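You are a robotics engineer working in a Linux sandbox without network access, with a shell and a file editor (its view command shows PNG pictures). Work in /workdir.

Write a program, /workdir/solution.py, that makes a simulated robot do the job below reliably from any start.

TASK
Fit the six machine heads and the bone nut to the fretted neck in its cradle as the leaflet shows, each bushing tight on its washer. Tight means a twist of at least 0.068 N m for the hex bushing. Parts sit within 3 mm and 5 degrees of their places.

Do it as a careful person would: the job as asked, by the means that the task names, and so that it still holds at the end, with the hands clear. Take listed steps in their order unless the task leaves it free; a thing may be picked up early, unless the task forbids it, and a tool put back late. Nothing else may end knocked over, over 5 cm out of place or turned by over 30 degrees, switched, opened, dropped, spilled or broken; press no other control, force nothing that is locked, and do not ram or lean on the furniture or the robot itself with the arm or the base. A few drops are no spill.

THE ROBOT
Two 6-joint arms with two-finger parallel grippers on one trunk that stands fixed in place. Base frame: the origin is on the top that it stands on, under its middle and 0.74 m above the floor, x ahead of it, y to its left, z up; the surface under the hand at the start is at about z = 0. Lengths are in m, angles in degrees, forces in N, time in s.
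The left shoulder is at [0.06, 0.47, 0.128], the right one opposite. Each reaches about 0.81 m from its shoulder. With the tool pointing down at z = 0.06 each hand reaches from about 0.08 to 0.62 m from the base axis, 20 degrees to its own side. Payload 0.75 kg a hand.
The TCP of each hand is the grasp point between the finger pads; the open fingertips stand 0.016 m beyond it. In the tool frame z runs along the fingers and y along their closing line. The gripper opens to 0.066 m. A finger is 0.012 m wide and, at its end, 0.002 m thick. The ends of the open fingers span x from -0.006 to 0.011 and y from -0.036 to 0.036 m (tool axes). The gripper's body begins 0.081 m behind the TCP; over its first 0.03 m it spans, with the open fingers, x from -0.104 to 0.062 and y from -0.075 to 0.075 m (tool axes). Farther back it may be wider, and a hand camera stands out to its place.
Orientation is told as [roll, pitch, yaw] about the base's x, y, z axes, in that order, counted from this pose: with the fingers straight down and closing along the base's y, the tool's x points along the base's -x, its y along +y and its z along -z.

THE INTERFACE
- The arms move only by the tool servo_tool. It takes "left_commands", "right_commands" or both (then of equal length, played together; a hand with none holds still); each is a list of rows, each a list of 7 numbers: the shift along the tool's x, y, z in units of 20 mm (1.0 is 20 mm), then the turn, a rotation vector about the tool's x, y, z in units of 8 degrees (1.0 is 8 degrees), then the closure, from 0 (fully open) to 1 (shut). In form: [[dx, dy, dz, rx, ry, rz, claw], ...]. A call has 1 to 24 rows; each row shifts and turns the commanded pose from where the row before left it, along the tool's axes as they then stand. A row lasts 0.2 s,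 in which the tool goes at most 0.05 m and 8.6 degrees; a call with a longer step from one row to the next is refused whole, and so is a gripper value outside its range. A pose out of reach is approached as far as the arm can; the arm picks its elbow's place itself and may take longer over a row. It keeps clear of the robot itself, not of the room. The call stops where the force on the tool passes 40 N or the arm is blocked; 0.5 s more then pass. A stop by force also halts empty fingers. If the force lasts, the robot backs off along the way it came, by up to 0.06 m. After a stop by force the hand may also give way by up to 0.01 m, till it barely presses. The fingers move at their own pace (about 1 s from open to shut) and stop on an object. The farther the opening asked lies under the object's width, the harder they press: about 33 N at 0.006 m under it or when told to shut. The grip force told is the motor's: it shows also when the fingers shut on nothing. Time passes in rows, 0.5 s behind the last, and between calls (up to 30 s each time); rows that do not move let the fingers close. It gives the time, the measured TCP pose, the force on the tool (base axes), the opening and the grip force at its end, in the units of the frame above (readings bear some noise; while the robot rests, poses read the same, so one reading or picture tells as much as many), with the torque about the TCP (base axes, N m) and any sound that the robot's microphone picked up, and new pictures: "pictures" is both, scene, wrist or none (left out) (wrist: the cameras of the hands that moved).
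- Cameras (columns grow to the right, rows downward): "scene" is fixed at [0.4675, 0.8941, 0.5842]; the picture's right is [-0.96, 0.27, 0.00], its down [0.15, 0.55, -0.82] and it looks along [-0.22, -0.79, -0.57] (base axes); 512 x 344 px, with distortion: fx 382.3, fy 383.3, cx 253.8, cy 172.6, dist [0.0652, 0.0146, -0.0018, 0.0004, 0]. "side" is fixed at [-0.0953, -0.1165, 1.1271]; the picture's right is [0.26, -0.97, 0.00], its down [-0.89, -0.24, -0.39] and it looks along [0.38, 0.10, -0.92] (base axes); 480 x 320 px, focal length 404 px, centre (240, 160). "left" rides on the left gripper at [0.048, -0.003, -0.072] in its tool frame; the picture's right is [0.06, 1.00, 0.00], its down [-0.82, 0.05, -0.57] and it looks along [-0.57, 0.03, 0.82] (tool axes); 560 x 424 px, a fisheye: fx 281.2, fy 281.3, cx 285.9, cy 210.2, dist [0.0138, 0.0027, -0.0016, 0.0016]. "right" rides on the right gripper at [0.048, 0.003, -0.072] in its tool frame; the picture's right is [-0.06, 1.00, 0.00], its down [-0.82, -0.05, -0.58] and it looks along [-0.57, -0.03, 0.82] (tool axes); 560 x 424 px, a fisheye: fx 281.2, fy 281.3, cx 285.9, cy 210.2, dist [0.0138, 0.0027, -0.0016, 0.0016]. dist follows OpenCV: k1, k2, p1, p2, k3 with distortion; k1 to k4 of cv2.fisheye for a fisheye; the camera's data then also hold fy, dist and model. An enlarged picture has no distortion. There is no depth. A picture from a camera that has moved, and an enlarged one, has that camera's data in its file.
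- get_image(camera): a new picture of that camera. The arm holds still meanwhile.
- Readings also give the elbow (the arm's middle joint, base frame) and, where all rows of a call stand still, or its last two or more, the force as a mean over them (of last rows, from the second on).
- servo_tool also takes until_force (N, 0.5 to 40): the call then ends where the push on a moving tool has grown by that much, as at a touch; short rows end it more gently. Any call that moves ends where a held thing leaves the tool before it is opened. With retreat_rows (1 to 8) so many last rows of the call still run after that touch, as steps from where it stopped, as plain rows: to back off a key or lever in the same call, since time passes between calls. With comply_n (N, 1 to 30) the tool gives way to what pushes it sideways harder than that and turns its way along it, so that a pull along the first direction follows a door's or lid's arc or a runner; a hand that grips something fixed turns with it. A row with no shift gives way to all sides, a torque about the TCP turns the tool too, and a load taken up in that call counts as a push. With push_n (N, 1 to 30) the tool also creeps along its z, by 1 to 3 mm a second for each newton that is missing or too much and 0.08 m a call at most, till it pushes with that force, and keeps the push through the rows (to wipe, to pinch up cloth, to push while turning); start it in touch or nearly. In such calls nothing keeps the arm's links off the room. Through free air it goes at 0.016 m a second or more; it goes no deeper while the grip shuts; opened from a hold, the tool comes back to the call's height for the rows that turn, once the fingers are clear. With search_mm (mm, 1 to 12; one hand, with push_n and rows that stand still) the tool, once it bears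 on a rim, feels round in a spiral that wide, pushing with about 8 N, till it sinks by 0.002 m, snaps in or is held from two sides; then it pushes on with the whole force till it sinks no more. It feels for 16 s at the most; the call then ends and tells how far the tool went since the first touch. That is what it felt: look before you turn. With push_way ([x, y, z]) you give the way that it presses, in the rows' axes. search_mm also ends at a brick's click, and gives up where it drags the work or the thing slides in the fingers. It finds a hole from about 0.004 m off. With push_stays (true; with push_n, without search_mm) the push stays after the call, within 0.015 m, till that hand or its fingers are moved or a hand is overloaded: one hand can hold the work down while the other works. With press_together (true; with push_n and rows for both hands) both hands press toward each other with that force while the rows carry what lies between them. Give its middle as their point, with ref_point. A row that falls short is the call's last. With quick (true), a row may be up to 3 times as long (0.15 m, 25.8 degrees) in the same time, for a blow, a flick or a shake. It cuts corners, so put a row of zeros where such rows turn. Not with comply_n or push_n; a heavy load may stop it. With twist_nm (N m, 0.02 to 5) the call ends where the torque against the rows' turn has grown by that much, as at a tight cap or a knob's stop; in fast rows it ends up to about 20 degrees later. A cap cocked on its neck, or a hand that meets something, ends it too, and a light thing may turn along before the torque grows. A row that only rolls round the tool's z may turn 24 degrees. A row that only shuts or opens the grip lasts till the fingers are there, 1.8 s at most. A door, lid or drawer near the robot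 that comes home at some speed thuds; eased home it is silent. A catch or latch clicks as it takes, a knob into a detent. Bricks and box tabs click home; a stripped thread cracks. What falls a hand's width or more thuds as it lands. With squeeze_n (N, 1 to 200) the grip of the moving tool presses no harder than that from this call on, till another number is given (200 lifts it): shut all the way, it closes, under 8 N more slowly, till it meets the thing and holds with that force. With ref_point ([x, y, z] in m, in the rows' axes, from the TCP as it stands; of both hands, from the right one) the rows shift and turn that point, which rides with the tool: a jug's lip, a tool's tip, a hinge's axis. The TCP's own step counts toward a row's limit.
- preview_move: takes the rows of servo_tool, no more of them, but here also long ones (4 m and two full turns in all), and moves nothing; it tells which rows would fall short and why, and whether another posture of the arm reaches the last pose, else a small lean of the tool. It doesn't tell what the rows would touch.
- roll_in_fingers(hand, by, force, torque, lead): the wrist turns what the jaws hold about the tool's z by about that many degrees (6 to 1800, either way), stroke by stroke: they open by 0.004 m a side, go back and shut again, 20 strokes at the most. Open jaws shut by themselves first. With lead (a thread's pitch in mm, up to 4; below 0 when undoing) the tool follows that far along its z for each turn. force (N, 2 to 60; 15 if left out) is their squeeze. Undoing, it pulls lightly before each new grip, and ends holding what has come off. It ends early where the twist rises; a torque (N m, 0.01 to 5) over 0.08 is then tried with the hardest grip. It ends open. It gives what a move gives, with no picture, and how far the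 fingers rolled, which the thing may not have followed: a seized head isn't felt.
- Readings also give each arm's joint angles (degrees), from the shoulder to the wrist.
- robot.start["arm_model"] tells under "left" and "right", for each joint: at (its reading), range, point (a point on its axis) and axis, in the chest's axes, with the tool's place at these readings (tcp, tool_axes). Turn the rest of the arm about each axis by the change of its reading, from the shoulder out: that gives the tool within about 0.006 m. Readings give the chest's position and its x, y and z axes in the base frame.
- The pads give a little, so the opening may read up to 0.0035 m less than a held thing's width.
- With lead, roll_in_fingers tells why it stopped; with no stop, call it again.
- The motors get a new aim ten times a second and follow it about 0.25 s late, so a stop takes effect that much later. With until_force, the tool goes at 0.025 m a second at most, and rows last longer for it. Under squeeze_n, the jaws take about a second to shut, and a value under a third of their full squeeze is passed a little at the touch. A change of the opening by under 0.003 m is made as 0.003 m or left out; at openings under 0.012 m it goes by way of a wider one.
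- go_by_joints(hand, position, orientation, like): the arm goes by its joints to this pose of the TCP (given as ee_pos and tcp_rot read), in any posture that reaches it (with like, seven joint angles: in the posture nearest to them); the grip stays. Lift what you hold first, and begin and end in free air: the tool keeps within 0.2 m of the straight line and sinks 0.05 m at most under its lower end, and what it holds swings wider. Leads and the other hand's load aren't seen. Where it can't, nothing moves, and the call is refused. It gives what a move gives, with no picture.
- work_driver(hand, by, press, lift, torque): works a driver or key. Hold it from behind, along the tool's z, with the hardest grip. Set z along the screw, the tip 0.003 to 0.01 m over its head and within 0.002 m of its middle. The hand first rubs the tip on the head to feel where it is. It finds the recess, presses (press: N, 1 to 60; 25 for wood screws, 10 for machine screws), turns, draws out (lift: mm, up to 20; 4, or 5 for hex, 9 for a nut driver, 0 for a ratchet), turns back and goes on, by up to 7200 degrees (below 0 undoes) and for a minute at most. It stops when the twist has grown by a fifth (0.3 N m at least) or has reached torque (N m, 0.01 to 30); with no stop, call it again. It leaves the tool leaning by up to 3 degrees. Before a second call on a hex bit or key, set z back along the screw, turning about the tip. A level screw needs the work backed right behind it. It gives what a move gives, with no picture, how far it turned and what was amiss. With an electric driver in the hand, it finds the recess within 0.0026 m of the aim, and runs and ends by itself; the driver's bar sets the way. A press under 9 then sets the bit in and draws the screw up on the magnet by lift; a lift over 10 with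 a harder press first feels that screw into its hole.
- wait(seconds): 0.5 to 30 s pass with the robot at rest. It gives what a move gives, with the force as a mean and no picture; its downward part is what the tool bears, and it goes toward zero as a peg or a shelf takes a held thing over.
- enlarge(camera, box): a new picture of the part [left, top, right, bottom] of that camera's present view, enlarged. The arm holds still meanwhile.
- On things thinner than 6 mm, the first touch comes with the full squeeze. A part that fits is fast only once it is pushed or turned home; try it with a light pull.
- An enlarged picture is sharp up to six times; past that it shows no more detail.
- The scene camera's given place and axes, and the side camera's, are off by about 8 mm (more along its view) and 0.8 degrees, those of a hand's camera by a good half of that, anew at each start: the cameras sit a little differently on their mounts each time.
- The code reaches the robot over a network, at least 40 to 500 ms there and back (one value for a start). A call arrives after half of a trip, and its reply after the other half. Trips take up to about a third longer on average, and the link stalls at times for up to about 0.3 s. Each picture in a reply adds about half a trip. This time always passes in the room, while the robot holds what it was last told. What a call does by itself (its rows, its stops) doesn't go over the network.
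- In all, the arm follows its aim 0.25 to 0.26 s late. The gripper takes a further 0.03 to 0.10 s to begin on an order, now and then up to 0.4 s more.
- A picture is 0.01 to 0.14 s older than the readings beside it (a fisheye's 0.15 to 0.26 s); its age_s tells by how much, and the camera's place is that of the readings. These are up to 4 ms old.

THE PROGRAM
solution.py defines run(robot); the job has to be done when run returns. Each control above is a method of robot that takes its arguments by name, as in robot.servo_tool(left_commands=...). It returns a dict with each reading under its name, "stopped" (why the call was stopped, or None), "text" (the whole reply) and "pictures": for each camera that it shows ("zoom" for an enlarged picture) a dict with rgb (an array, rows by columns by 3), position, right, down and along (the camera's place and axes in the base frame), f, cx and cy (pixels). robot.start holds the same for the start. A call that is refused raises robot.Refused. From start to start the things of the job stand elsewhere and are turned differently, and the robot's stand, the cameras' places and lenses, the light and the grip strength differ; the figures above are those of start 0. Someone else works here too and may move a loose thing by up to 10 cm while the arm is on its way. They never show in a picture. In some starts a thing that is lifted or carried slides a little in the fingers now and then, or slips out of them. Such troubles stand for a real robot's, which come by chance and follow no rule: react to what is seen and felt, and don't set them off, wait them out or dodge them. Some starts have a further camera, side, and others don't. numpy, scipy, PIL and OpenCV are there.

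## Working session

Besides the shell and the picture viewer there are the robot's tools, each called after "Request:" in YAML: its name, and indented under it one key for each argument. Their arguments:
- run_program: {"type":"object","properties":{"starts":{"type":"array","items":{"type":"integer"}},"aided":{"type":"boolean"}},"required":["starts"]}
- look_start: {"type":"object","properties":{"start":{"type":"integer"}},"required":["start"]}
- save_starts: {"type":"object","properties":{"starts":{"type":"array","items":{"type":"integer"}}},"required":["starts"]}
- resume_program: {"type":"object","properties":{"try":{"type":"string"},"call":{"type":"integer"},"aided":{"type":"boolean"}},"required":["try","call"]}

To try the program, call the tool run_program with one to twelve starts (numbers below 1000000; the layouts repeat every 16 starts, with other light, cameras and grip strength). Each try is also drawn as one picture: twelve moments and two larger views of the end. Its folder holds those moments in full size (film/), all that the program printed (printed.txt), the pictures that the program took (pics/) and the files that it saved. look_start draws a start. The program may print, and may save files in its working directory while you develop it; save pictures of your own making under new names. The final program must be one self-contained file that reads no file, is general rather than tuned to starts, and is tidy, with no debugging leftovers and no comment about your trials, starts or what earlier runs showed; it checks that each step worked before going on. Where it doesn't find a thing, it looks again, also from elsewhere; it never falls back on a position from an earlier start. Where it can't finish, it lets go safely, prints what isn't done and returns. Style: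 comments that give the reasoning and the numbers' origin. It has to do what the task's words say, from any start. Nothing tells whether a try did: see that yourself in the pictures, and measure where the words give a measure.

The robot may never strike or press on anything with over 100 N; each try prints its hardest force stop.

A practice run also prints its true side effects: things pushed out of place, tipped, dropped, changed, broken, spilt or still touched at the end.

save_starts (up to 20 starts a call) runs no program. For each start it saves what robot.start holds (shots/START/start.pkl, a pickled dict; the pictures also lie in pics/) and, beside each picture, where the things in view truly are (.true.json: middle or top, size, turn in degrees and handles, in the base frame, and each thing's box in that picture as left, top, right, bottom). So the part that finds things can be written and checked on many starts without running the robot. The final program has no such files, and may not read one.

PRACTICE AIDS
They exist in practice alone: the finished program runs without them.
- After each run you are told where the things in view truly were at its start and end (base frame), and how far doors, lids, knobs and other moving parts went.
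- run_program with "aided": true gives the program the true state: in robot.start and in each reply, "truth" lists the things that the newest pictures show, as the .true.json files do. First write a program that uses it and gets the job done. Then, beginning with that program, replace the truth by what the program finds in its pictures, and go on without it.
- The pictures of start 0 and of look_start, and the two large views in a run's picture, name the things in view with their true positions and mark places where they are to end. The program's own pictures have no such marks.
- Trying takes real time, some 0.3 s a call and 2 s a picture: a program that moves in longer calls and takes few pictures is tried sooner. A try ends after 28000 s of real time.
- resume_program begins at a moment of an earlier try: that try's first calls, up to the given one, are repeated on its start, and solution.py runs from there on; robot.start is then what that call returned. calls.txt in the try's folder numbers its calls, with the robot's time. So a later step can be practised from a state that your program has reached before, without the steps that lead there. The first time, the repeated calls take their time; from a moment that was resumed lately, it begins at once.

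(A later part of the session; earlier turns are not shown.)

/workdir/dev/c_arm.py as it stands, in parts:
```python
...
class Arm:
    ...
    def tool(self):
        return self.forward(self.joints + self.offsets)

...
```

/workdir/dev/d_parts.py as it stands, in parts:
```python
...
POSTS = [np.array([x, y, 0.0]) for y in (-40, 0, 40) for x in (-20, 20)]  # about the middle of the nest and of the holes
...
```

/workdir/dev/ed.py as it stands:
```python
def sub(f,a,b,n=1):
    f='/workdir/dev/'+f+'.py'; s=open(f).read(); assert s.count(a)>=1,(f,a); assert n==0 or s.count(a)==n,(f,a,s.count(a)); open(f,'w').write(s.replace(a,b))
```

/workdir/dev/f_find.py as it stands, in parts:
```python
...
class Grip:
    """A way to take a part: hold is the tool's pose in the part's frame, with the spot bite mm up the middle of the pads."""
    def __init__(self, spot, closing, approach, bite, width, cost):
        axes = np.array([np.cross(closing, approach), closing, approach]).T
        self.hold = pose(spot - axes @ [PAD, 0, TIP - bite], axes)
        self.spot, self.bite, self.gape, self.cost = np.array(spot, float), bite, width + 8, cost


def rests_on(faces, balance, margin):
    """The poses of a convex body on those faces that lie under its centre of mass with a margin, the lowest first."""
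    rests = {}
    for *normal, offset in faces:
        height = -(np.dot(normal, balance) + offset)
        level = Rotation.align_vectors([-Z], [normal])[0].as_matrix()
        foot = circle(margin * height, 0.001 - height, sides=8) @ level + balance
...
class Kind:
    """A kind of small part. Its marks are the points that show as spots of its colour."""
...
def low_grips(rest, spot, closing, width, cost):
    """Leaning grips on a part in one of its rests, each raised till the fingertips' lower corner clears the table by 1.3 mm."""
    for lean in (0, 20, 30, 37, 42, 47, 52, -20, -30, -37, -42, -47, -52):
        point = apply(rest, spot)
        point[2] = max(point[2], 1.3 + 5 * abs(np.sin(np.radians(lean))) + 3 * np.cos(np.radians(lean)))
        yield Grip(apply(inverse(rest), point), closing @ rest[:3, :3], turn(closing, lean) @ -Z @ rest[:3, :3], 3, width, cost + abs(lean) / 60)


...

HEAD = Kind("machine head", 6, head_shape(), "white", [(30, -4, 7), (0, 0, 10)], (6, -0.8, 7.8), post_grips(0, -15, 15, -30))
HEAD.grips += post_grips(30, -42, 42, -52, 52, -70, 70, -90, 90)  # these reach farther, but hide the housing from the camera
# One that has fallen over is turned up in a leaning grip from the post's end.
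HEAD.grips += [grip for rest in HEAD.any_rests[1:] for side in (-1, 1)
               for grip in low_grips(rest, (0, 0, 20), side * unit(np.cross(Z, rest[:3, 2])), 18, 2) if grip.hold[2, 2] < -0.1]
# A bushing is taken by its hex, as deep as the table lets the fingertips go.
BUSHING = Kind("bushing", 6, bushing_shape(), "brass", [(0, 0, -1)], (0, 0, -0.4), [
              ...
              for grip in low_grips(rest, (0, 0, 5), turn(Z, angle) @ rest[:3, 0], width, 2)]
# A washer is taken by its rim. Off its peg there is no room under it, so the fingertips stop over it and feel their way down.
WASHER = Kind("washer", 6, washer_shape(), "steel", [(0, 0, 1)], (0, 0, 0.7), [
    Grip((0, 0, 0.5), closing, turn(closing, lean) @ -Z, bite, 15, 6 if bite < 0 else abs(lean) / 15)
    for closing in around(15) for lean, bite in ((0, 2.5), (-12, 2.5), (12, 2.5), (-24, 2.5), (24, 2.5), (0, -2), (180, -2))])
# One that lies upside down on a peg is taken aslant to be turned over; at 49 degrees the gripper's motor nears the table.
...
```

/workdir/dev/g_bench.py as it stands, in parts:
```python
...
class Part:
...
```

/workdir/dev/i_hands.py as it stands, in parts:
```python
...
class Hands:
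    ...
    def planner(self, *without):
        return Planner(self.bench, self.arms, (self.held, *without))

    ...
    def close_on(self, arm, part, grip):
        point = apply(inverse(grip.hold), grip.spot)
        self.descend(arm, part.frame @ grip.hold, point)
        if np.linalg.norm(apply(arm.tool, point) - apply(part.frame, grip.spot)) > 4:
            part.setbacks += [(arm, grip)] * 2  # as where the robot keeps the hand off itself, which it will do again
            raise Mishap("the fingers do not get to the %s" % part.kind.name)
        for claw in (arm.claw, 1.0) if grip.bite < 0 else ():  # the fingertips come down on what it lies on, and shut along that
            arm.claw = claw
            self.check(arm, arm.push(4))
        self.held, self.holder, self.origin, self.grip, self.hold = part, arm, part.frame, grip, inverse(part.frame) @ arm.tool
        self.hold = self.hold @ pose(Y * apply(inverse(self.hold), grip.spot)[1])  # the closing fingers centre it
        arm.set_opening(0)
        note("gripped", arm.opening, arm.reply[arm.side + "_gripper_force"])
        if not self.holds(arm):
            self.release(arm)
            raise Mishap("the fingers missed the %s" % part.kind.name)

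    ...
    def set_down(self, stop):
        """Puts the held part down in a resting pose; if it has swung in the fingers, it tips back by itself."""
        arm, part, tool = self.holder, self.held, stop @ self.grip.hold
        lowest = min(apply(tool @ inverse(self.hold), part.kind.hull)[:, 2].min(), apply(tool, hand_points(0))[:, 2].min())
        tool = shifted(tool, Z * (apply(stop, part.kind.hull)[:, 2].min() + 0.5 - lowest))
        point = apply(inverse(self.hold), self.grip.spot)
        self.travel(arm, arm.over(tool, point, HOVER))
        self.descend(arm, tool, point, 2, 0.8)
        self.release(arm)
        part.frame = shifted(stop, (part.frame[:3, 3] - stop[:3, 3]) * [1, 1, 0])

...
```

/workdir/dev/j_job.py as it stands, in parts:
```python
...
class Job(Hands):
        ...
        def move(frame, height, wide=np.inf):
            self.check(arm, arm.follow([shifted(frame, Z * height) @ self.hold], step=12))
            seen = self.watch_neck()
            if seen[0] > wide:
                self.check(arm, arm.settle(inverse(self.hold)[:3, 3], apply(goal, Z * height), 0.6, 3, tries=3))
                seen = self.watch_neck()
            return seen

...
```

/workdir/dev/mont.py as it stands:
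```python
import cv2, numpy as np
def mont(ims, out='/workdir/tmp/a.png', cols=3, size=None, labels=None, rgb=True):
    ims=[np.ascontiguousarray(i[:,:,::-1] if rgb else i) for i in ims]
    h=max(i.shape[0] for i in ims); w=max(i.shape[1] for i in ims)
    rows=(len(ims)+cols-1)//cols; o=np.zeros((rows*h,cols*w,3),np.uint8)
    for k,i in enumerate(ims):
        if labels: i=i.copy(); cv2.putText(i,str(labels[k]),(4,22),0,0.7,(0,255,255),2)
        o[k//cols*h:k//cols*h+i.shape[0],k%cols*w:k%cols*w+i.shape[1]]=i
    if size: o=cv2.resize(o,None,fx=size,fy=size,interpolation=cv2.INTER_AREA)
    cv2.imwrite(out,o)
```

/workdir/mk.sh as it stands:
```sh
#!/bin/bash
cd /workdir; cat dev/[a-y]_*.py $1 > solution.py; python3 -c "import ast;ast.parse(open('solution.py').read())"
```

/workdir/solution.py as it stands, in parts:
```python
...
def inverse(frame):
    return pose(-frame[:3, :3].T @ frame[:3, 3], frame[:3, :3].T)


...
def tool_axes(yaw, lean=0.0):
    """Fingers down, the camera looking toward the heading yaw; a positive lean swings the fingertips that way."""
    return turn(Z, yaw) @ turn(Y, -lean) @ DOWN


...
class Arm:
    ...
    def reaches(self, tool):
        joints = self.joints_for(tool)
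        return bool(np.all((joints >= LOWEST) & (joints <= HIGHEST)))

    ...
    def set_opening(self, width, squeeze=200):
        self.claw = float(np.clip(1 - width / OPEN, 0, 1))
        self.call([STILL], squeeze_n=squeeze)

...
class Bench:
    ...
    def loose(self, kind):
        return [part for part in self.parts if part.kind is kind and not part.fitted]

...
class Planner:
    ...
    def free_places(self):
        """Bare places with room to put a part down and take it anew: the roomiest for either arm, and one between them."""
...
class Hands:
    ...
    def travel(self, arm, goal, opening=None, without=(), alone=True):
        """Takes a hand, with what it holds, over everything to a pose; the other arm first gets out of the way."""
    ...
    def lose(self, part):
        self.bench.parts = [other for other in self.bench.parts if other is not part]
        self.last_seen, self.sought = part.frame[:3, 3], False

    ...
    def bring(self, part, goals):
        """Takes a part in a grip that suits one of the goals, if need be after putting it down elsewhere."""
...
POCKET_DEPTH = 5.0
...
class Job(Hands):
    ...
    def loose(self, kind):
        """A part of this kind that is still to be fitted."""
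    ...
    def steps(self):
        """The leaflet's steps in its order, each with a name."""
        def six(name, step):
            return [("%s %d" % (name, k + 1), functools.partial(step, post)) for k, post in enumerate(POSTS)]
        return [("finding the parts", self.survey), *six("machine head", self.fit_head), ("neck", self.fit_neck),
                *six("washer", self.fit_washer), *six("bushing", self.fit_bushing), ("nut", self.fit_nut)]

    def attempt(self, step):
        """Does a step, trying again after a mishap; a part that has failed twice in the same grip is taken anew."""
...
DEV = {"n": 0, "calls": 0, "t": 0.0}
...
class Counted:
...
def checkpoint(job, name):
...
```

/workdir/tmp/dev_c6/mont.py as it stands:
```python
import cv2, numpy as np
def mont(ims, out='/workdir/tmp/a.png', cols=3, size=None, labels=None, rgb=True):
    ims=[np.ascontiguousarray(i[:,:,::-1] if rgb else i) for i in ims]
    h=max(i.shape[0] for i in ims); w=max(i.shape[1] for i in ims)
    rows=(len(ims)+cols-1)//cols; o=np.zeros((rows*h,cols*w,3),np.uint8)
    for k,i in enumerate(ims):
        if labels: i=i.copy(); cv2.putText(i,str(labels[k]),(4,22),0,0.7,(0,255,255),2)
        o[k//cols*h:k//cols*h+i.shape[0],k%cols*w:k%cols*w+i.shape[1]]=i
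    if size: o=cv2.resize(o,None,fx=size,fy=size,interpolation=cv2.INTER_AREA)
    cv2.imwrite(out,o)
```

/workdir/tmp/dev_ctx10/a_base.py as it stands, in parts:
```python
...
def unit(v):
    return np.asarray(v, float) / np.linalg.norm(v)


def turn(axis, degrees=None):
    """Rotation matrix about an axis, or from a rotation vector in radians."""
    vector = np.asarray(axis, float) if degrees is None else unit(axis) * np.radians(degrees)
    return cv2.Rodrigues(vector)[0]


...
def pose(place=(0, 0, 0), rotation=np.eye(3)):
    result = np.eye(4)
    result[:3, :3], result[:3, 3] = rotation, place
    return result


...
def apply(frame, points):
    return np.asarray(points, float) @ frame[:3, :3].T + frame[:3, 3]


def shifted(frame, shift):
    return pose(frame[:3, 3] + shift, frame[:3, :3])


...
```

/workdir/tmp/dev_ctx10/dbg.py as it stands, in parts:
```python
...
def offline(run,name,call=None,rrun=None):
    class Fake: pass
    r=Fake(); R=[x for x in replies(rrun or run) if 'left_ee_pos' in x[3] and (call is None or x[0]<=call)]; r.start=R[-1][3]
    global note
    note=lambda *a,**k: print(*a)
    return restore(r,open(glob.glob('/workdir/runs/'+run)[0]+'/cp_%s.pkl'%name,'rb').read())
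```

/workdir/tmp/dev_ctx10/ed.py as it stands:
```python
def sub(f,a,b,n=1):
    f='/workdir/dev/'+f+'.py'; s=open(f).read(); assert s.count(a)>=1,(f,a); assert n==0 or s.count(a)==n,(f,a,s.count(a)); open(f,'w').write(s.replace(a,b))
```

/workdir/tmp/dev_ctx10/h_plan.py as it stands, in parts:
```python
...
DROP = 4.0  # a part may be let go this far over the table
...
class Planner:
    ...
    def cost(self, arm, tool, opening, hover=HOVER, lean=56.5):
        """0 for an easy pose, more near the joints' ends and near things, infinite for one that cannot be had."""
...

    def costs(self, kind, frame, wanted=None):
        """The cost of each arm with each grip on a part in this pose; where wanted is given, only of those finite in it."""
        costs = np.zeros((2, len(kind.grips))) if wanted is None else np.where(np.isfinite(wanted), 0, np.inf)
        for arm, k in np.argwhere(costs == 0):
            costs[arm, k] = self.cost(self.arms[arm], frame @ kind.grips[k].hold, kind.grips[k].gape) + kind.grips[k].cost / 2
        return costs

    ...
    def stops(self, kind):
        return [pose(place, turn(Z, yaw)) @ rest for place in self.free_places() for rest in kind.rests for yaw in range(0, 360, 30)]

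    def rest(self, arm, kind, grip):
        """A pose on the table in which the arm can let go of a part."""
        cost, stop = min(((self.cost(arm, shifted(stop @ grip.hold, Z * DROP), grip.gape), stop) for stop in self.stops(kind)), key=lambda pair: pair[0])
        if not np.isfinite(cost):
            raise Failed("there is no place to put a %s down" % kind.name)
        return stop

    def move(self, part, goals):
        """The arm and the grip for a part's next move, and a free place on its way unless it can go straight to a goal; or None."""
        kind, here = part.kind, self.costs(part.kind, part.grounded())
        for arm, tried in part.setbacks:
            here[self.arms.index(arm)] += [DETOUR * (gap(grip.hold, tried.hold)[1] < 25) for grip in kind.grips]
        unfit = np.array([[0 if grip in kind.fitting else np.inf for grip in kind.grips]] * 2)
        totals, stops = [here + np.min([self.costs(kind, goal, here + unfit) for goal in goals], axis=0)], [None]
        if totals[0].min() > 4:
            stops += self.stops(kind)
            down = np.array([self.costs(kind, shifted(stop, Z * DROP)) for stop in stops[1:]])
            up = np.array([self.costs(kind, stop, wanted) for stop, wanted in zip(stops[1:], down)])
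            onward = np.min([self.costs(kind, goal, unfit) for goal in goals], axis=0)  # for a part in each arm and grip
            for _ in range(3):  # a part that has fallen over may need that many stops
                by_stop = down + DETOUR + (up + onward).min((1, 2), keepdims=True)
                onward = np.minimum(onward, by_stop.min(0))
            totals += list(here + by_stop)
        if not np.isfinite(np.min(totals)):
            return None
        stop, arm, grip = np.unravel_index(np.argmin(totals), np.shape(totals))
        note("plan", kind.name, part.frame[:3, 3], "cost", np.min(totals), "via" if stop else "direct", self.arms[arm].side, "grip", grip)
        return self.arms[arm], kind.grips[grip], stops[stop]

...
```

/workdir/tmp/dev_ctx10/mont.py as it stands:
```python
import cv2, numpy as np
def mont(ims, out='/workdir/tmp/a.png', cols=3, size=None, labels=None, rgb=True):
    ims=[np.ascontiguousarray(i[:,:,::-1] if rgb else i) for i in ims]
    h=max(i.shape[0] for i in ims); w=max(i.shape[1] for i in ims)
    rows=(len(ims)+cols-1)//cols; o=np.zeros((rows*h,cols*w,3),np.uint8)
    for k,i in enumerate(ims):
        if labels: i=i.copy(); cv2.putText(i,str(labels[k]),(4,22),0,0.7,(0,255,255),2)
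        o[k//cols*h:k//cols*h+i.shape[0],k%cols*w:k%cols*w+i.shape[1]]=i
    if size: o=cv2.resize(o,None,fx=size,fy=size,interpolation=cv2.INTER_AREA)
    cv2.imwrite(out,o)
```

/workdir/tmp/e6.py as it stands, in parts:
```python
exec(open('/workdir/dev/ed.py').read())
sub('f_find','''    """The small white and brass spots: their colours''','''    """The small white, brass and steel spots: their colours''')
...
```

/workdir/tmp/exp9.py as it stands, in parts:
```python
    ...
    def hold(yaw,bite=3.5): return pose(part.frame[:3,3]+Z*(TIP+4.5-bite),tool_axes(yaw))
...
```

View /workdir/tmp/a.png

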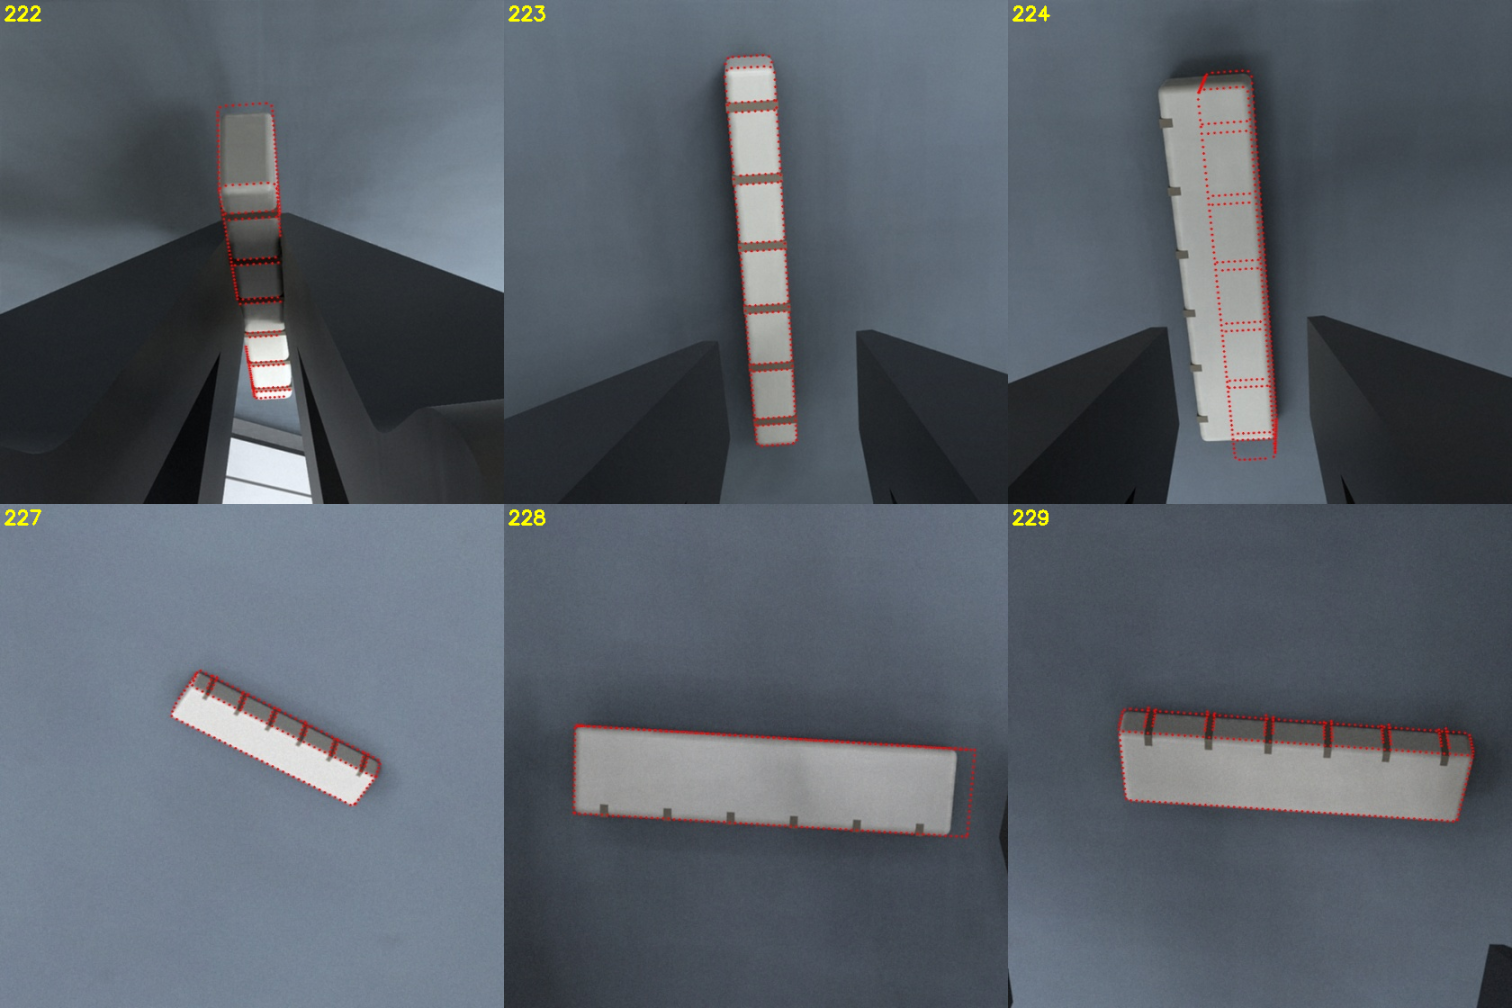

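```bash
cd /workdir && python3 - <<'EOF'
exec(open('dev/ed.py').read())
sub('i_hands','if grip.bite < 0 else ()','if grip.bite == FEELING else ()')
sub('f_find','''# A washer is taken by its rim. Off its peg there is no room under it, so the fingertips stop over it and feel their way down.
''','''# A washer is taken by its rim. Off its peg there is no room under it, so the fingertips stop over it and feel their way down.
FEELING = -2
''')
sub('f_find','6 if bite < 0 else','6 if bite == FEELING else')
sub('f_find','(0, -2), (180, -2))])','(0, FEELING), (180, FEELING))])')
EOF
for f in runs/02[78]_*/log.txt runs/03[27]_*/log.txt; do n=$(grep -c "LOST" $f); if [ $n -gt 0 ]; then echo "$f $(grep LOST $f | cut -c1-75 | tr '\n' ';') => $(tail -1 ${f%log.txt}printed.txt | cut -c1-70)"; fi; done
```

```text
runs/028_start43/log.txt [308 432] LOST neck [432.31  17.72  73.33] #97;[496 705] LOST nut [390.26 207.97 100.98] #141; => The hands could not be parked: the nut slipped from the fingers.
runs/032_start102/log.txt [278 490] LOST neck [366.65  47.27  82.43] #99;[665 1138] LOST bushing [329.05 228.72 100.45] #180; => done
runs/032_start106/log.txt [465 808] LOST washer [312.36 140.45  71.86] #143; => FAILED washer 6 a washer is not in sight
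runs/032_start111/log.txt [506 790] LOST washer [330.71 201.98  79.25] #149; => FAILED washer 6 a washer is not in sight
runs/032_start40/log.txt [585 909] LOST bushing [164.22 212.28  29.34] #173; => done
runs/037_start136/log.txt [630 834] LOST bushing [545.82 331.76  68.63] #166; => FAILED bushing 3 no grip on a bushing suits its place
```

```bash
cd /workdir && cat > tmp/t54.py <<'EOF'
exec(open('dev/dbg.py').read())
job=offline('037_start111','5')
job.bench.parts=[p for p in job.bench.parts if p.fitted or p.kind is not HEAD]
goal=job.bench.frames['nest']@pose(POSTS[5]-Z*5)
print('firm',[r[2,:3].round(2) for r in HEAD.rests])
for rest in HEAD.any_rests:
    out=[]
    com=apply(rest,(6,-.8,7.8))[2]
    for place in ((300,260),(480,200)):
      for yaw in (0,100,220):
        part=Part(HEAD,pose((*place,0),turn(Z,yaw))@rest)
        notes=[]
        note=lambda *a,**k: notes.append(a)
        t=time.time(); m=job.planner(part).move(part,[goal])
        out.append('%.1f'%notes[0][4] if m else 'None')
    print('up in part frame',rest[2,:3].round(2),'com height %.1f'%com,out,flush=True)
EOF
timeout 570 python3 tmp/t54.py
```

```text
firm [array([0., 0., 1.]), array([ 0.06,  0.97, -0.25]), array([-0., -1.,  0.]), array([ 0.96,  0.  , -0.27])]
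up in part frame [0. 0. 1.] com height 7.8 ['0.1', '0.1', '0.1', '0.5', '0.5', '0.5']
up in part frame [ 0.06  0.97 -0.25] com height 10.2 ['None', 'None', 'None', 'None', 'None', 'None']
up in part frame [ 0.08  1.   -0.  ] com height 10.3 ['None', '5.6', 'None', 'None', 'None', '8.0']
up in part frame [-0. -1.  0.] com height 10.8 ['6.1', '6.8', '5.7', 'None', '5.4', 'None']
up in part frame [-0.   -0.97 -0.24] com height 11.0 ['11.1', '11.0', '9.9', 'None', '10.9', 'None']
up in part frame [ 0.96  0.   -0.27] com height 16.9 ['None', 'None', 'None', 'None', 'None', 'None']
up in part frame [1. 0. 0.] com height 17.0 ['6.6', '5.9', '5.0', 'None', 'None', 'None']
up in part frame [-0.69  0.   -0.73] com height 20.7 ['None', 'None', 'None', 'None', 'None', 'None']
```

```bash
cd /workdir && python3 - <<'EOF'
exec(open('dev/ed.py').read())
sub('f_find','''        self.spot, self.bite, self.gape, self.cost = np.array(spot, float), bite, width + 8, cost
''','''        self.spot, self.bite, self.gape, self.cost = np.array(spot, float), bite, width + 8, cost
        self.eased = self.hold  # the hold for standing the part up, of which it may do the last bit by itself

    def taking(self, frame):
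        return frame @ self.hold

    def letting_go(self, stop):
        return stop @ (self.eased if stop[2, 2] > 0.99 else self.hold)
''')
sub('f_find','''# One that has fallen over is turned up in a leaning grip from the post's end.
HEAD.grips += [grip for rest in HEAD.any_rests[1:] for side in (-1, 1)
               for grip in low_grips(rest, (0, 0, 20), side * unit(np.cross(Z, rest[:3, 2])), 18, 2) if grip.hold[2, 2] < -0.1]
''','''HEAD.grips += [grip for rest in HEAD.any_rests[1:] for side in (-1, 1) for grip in righting_grips(rest, side)]
''')
sub('f_find','''HEAD = Kind("machine head"''','''def righting_grips(rest, side):
    """A head that has fallen over is taken by its post too. It tips back onto its foot from 50 degrees, so the hand may
    spare itself 30 of those that stand it up."""
    for grip in low_grips(rest, (0, 0, 20), side * unit(np.cross(Z, rest[:3, 2])), 18, 2):
        tilt = np.clip(np.degrees(np.arccos(-grip.hold[2, 2])) - 35, 0, 30)
        grip.eased = pose(Z * tilt / 6, turn(np.cross(grip.hold[:3, 2], -Z), tilt)) @ grip.hold
        if grip.hold[2, 2] < 0.4:
            yield grip


HEAD = Kind("machine head"''')
sub('h_plan','''    def costs(self, kind, frame, wanted=None):''','''    def costs(self, kind, frame, wanted=None, tool=Grip.taking):''')
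sub('h_plan','''self.cost(self.arms[arm], frame @ kind.grips[k].hold, kind.grips[k].gape)''','''self.cost(self.arms[arm], tool(kind.grips[k], frame), kind.grips[k].gape)''')
sub('h_plan','''shifted(stop @ grip.hold, Z * DROP)''','''shifted(grip.letting_go(stop), Z * DROP)''')
sub('h_plan','''self.costs(kind, shifted(stop, Z * DROP)) for stop in stops[1:]])
            up = np.array([self.costs(kind, stop, wanted) for stop, wanted in zip(stops[1:], down)])''','''self.costs(kind, shifted(stop, Z * DROP), tool=Grip.letting_go) for stop in stops[1:]])
            up = np.array([self.costs(kind, stop, wanted) for stop, wanted in zip(stops[1:], down)])''')
sub('i_hands','''self.holder, self.held, stop @ self.grip.hold''','''self.holder, self.held, self.grip.letting_go(stop)''')
EOF
time timeout 570 python3 tmp/t54.py
```

```text
firm [array([0., 0., 1.]), array([ 0.06,  0.97, -0.25]), array([-0., -1.,  0.]), array([ 0.96,  0.  , -0.27])]
up in part frame [0. 0. 1.] com height 7.8 ['0.1', '0.1', '0.1', '0.5', '0.5', '0.5']
up in part frame [ 0.06  0.97 -0.25] com height 10.2 ['5.3', '5.3', '8.4', 'None', 'None', '6.5']
up in part frame [ 0.08  1.   -0.  ] com height 10.3 ['5.3', '5.3', '7.4', 'None', 'None', '6.4']
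up in part frame [-0. -1.  0.] com height 10.8 ['5.9', '5.9', '5.3', 'None', '5.4', 'None']
up in part frame [-0.   -0.97 -0.24] com height 11.0 ['6.4', '6.3', '5.3', 'None', '6.3', 'None']
up in part frame [ 0.96  0.   -0.27] com height 16.9 ['7.0', '5.4', '5.3', 'None', 'None', 'None']
up in part frame [1. 0. 0.] com height 17.0 ['6.0', '5.3', '5.0', '6.5', 'None', 'None']
up in part frame [-0.69  0.   -0.73] com height 20.7 ['None', 'None', 'None', 'None', 'None', 'None']
real	3m22.018s
user	3m21.372s
sys	0m0.687s
```

```bash
cd /workdir && python3 - <<'EOF'
exec(open('dev/ed.py').read())
sub('f_find','''    """A head that has fallen over is taken by its post too. It tips back onto its foot from 50 degrees, so the hand may
    spare itself 30 of those that stand it up."""
''','''    """Grips on the post of a head that has fallen over; it tips back onto its foot from 50 degrees, so it is let go at up to 30."""
''')
EOF
cat tmp/full.py; cat > tmp/full2.py <<'EOF'


def run(robot):
    job = Job(Counted(robot))
    DEV["arms"] = job.arms
    rng = np.random.default_rng(int(abs(robot.start["left_ee_pos"][0] * 1e4 + robot.start["right_ee_pos"][1] * 1e5)))

    def drop_head():
        part = job.loose(HEAD)
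        job.bring(part, [job.bench.frames["nest"] @ pose(POSTS[5] - Z * POCKET_DEPTH)])
        arm, place = job.holder, job.planner().free_places()[0]
        tools = [pose(place + Z * 100, tool_axes(yaw, lean)) for yaw, lean in zip(rng.uniform(-180, 180, 60), rng.uniform(-55, 55, 60))]
        tools = [tool for tool in tools if arm.reaches(tool) and (tool @ inverse(job.hold))[2, 2] < 0.72]
        if tools:
            job.travel(arm, tools[0])
            note("DROPPING", part.frame[:3, 3], part.frame[2, :3])
            arm.set_opening(30)
            job.held = job.holder = None
            job.lose(part)

    skip = set()
    for k, (name, step) in enumerate(job.steps()):
        if k in skip:
            continue
        try:
            if k == 6:
                job.attempt(drop_head)
            job.attempt(step)
        except Failed as reason:
            note("FAILED", name, reason)
            print("FAILED", name, reason)
            if k != 6 or job.held:
                break
            skip = {13, 19}
        checkpoint(job, str(k))
    else:
        print("done")
    job.attempt(job.leave)
EOF
./mk.sh tmp/full2.py && python3 tmp/undefined.py solution.py | tail -5; cp -r dev tmp/dev_ctx11
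```

```text
def run(robot):
    dev_run(Job(Counted(robot)))
unused local points in turn_over
unused local place in drop_head
unused {'time', 'STEEL', 'run', 'righting_grips', 'dev_run', 'restore'}
unused members {'let_go'}
unknown members {'SOLIDS', 'SHAPES', '__dict__'}
```

```bash
cd /workdir && wc -l solution.py dev/*.py && cat tmp/full2.py && python3 tmp/undefined.py solution.py | head -20
```

```text
  2140 solution.py
    81 dev/a_base.py
   343 dev/b_vision.py
   232 dev/c_arm.py
   147 dev/d_parts.py
    69 dev/dbg.py
    49 dev/e_calib.py
     2 dev/ed.py
   223 dev/f_find.py
   143 dev/g_bench.py
   102 dev/h_plan.py
   296 dev/i_hands.py
   384 dev/j_job.py
    33 dev/kin.py
    10 dev/mont.py
     6 dev/show.py
     7 dev/sumry.py
   102 dev/y_note.py
    18 dev/z_run.py
  4387 total


def run(robot):
    job = Job(Counted(robot))
    DEV["arms"] = job.arms
    rng = np.random.default_rng(int(abs(robot.start["left_ee_pos"][0] * 1e4 + robot.start["right_ee_pos"][1] * 1e5)))

    def drop_head():
        part = job.loose(HEAD)
        job.bring(part, [job.bench.frames["nest"] @ pose(POSTS[5] - Z * POCKET_DEPTH)])
        arm, place = job.holder, job.planner().free_places()[0]
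        tools = [pose(place + Z * 100, tool_axes(yaw, lean)) for yaw, lean in zip(rng.uniform(-180, 180, 60), rng.uniform(-55, 55, 60))]
        tools = [tool for tool in tools if arm.reaches(tool) and (tool @ inverse(job.hold))[2, 2] < 0.72]
        if tools:
            job.travel(arm, tools[0])
            note("DROPPING", part.frame[:3, 3], part.frame[2, :3])
            arm.set_opening(30)
            job.held = job.holder = None
            job.lose(part)

    skip = set()
    for k, (name, step) in enumerate(job.steps()):
        if k in skip:
            continue
        try:
            if k == 6:
                job.attempt(drop_head)
            job.attempt(step)
        except Failed as reason:
            note("FAILED", name, reason)
            print("FAILED", name, reason)
            if k != 6 or job.held:
                break
            skip = {13, 19}
        checkpoint(job, str(k))
    else:
        print("done")
    job.attempt(job.leave)
unused local steps in oblong
unused local here in rates
unused local stage in fit
unused local outline in finger_solids
unused local xs in outline
unused local ys in outline
unused local side in fretboard_shape
unused local d in fretboard_shape
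unused local x in nut_shape
unused local d in nut_shape
unused local own in unpack
unused local nest in misses
unused local offsets in misses
unused local eyes in misses
unused local frame in find_large
unused local tried in move
unused local unfit in move
unused local relief in free_looks
unused local swing in lookouts
unused local arm in find_washers
```

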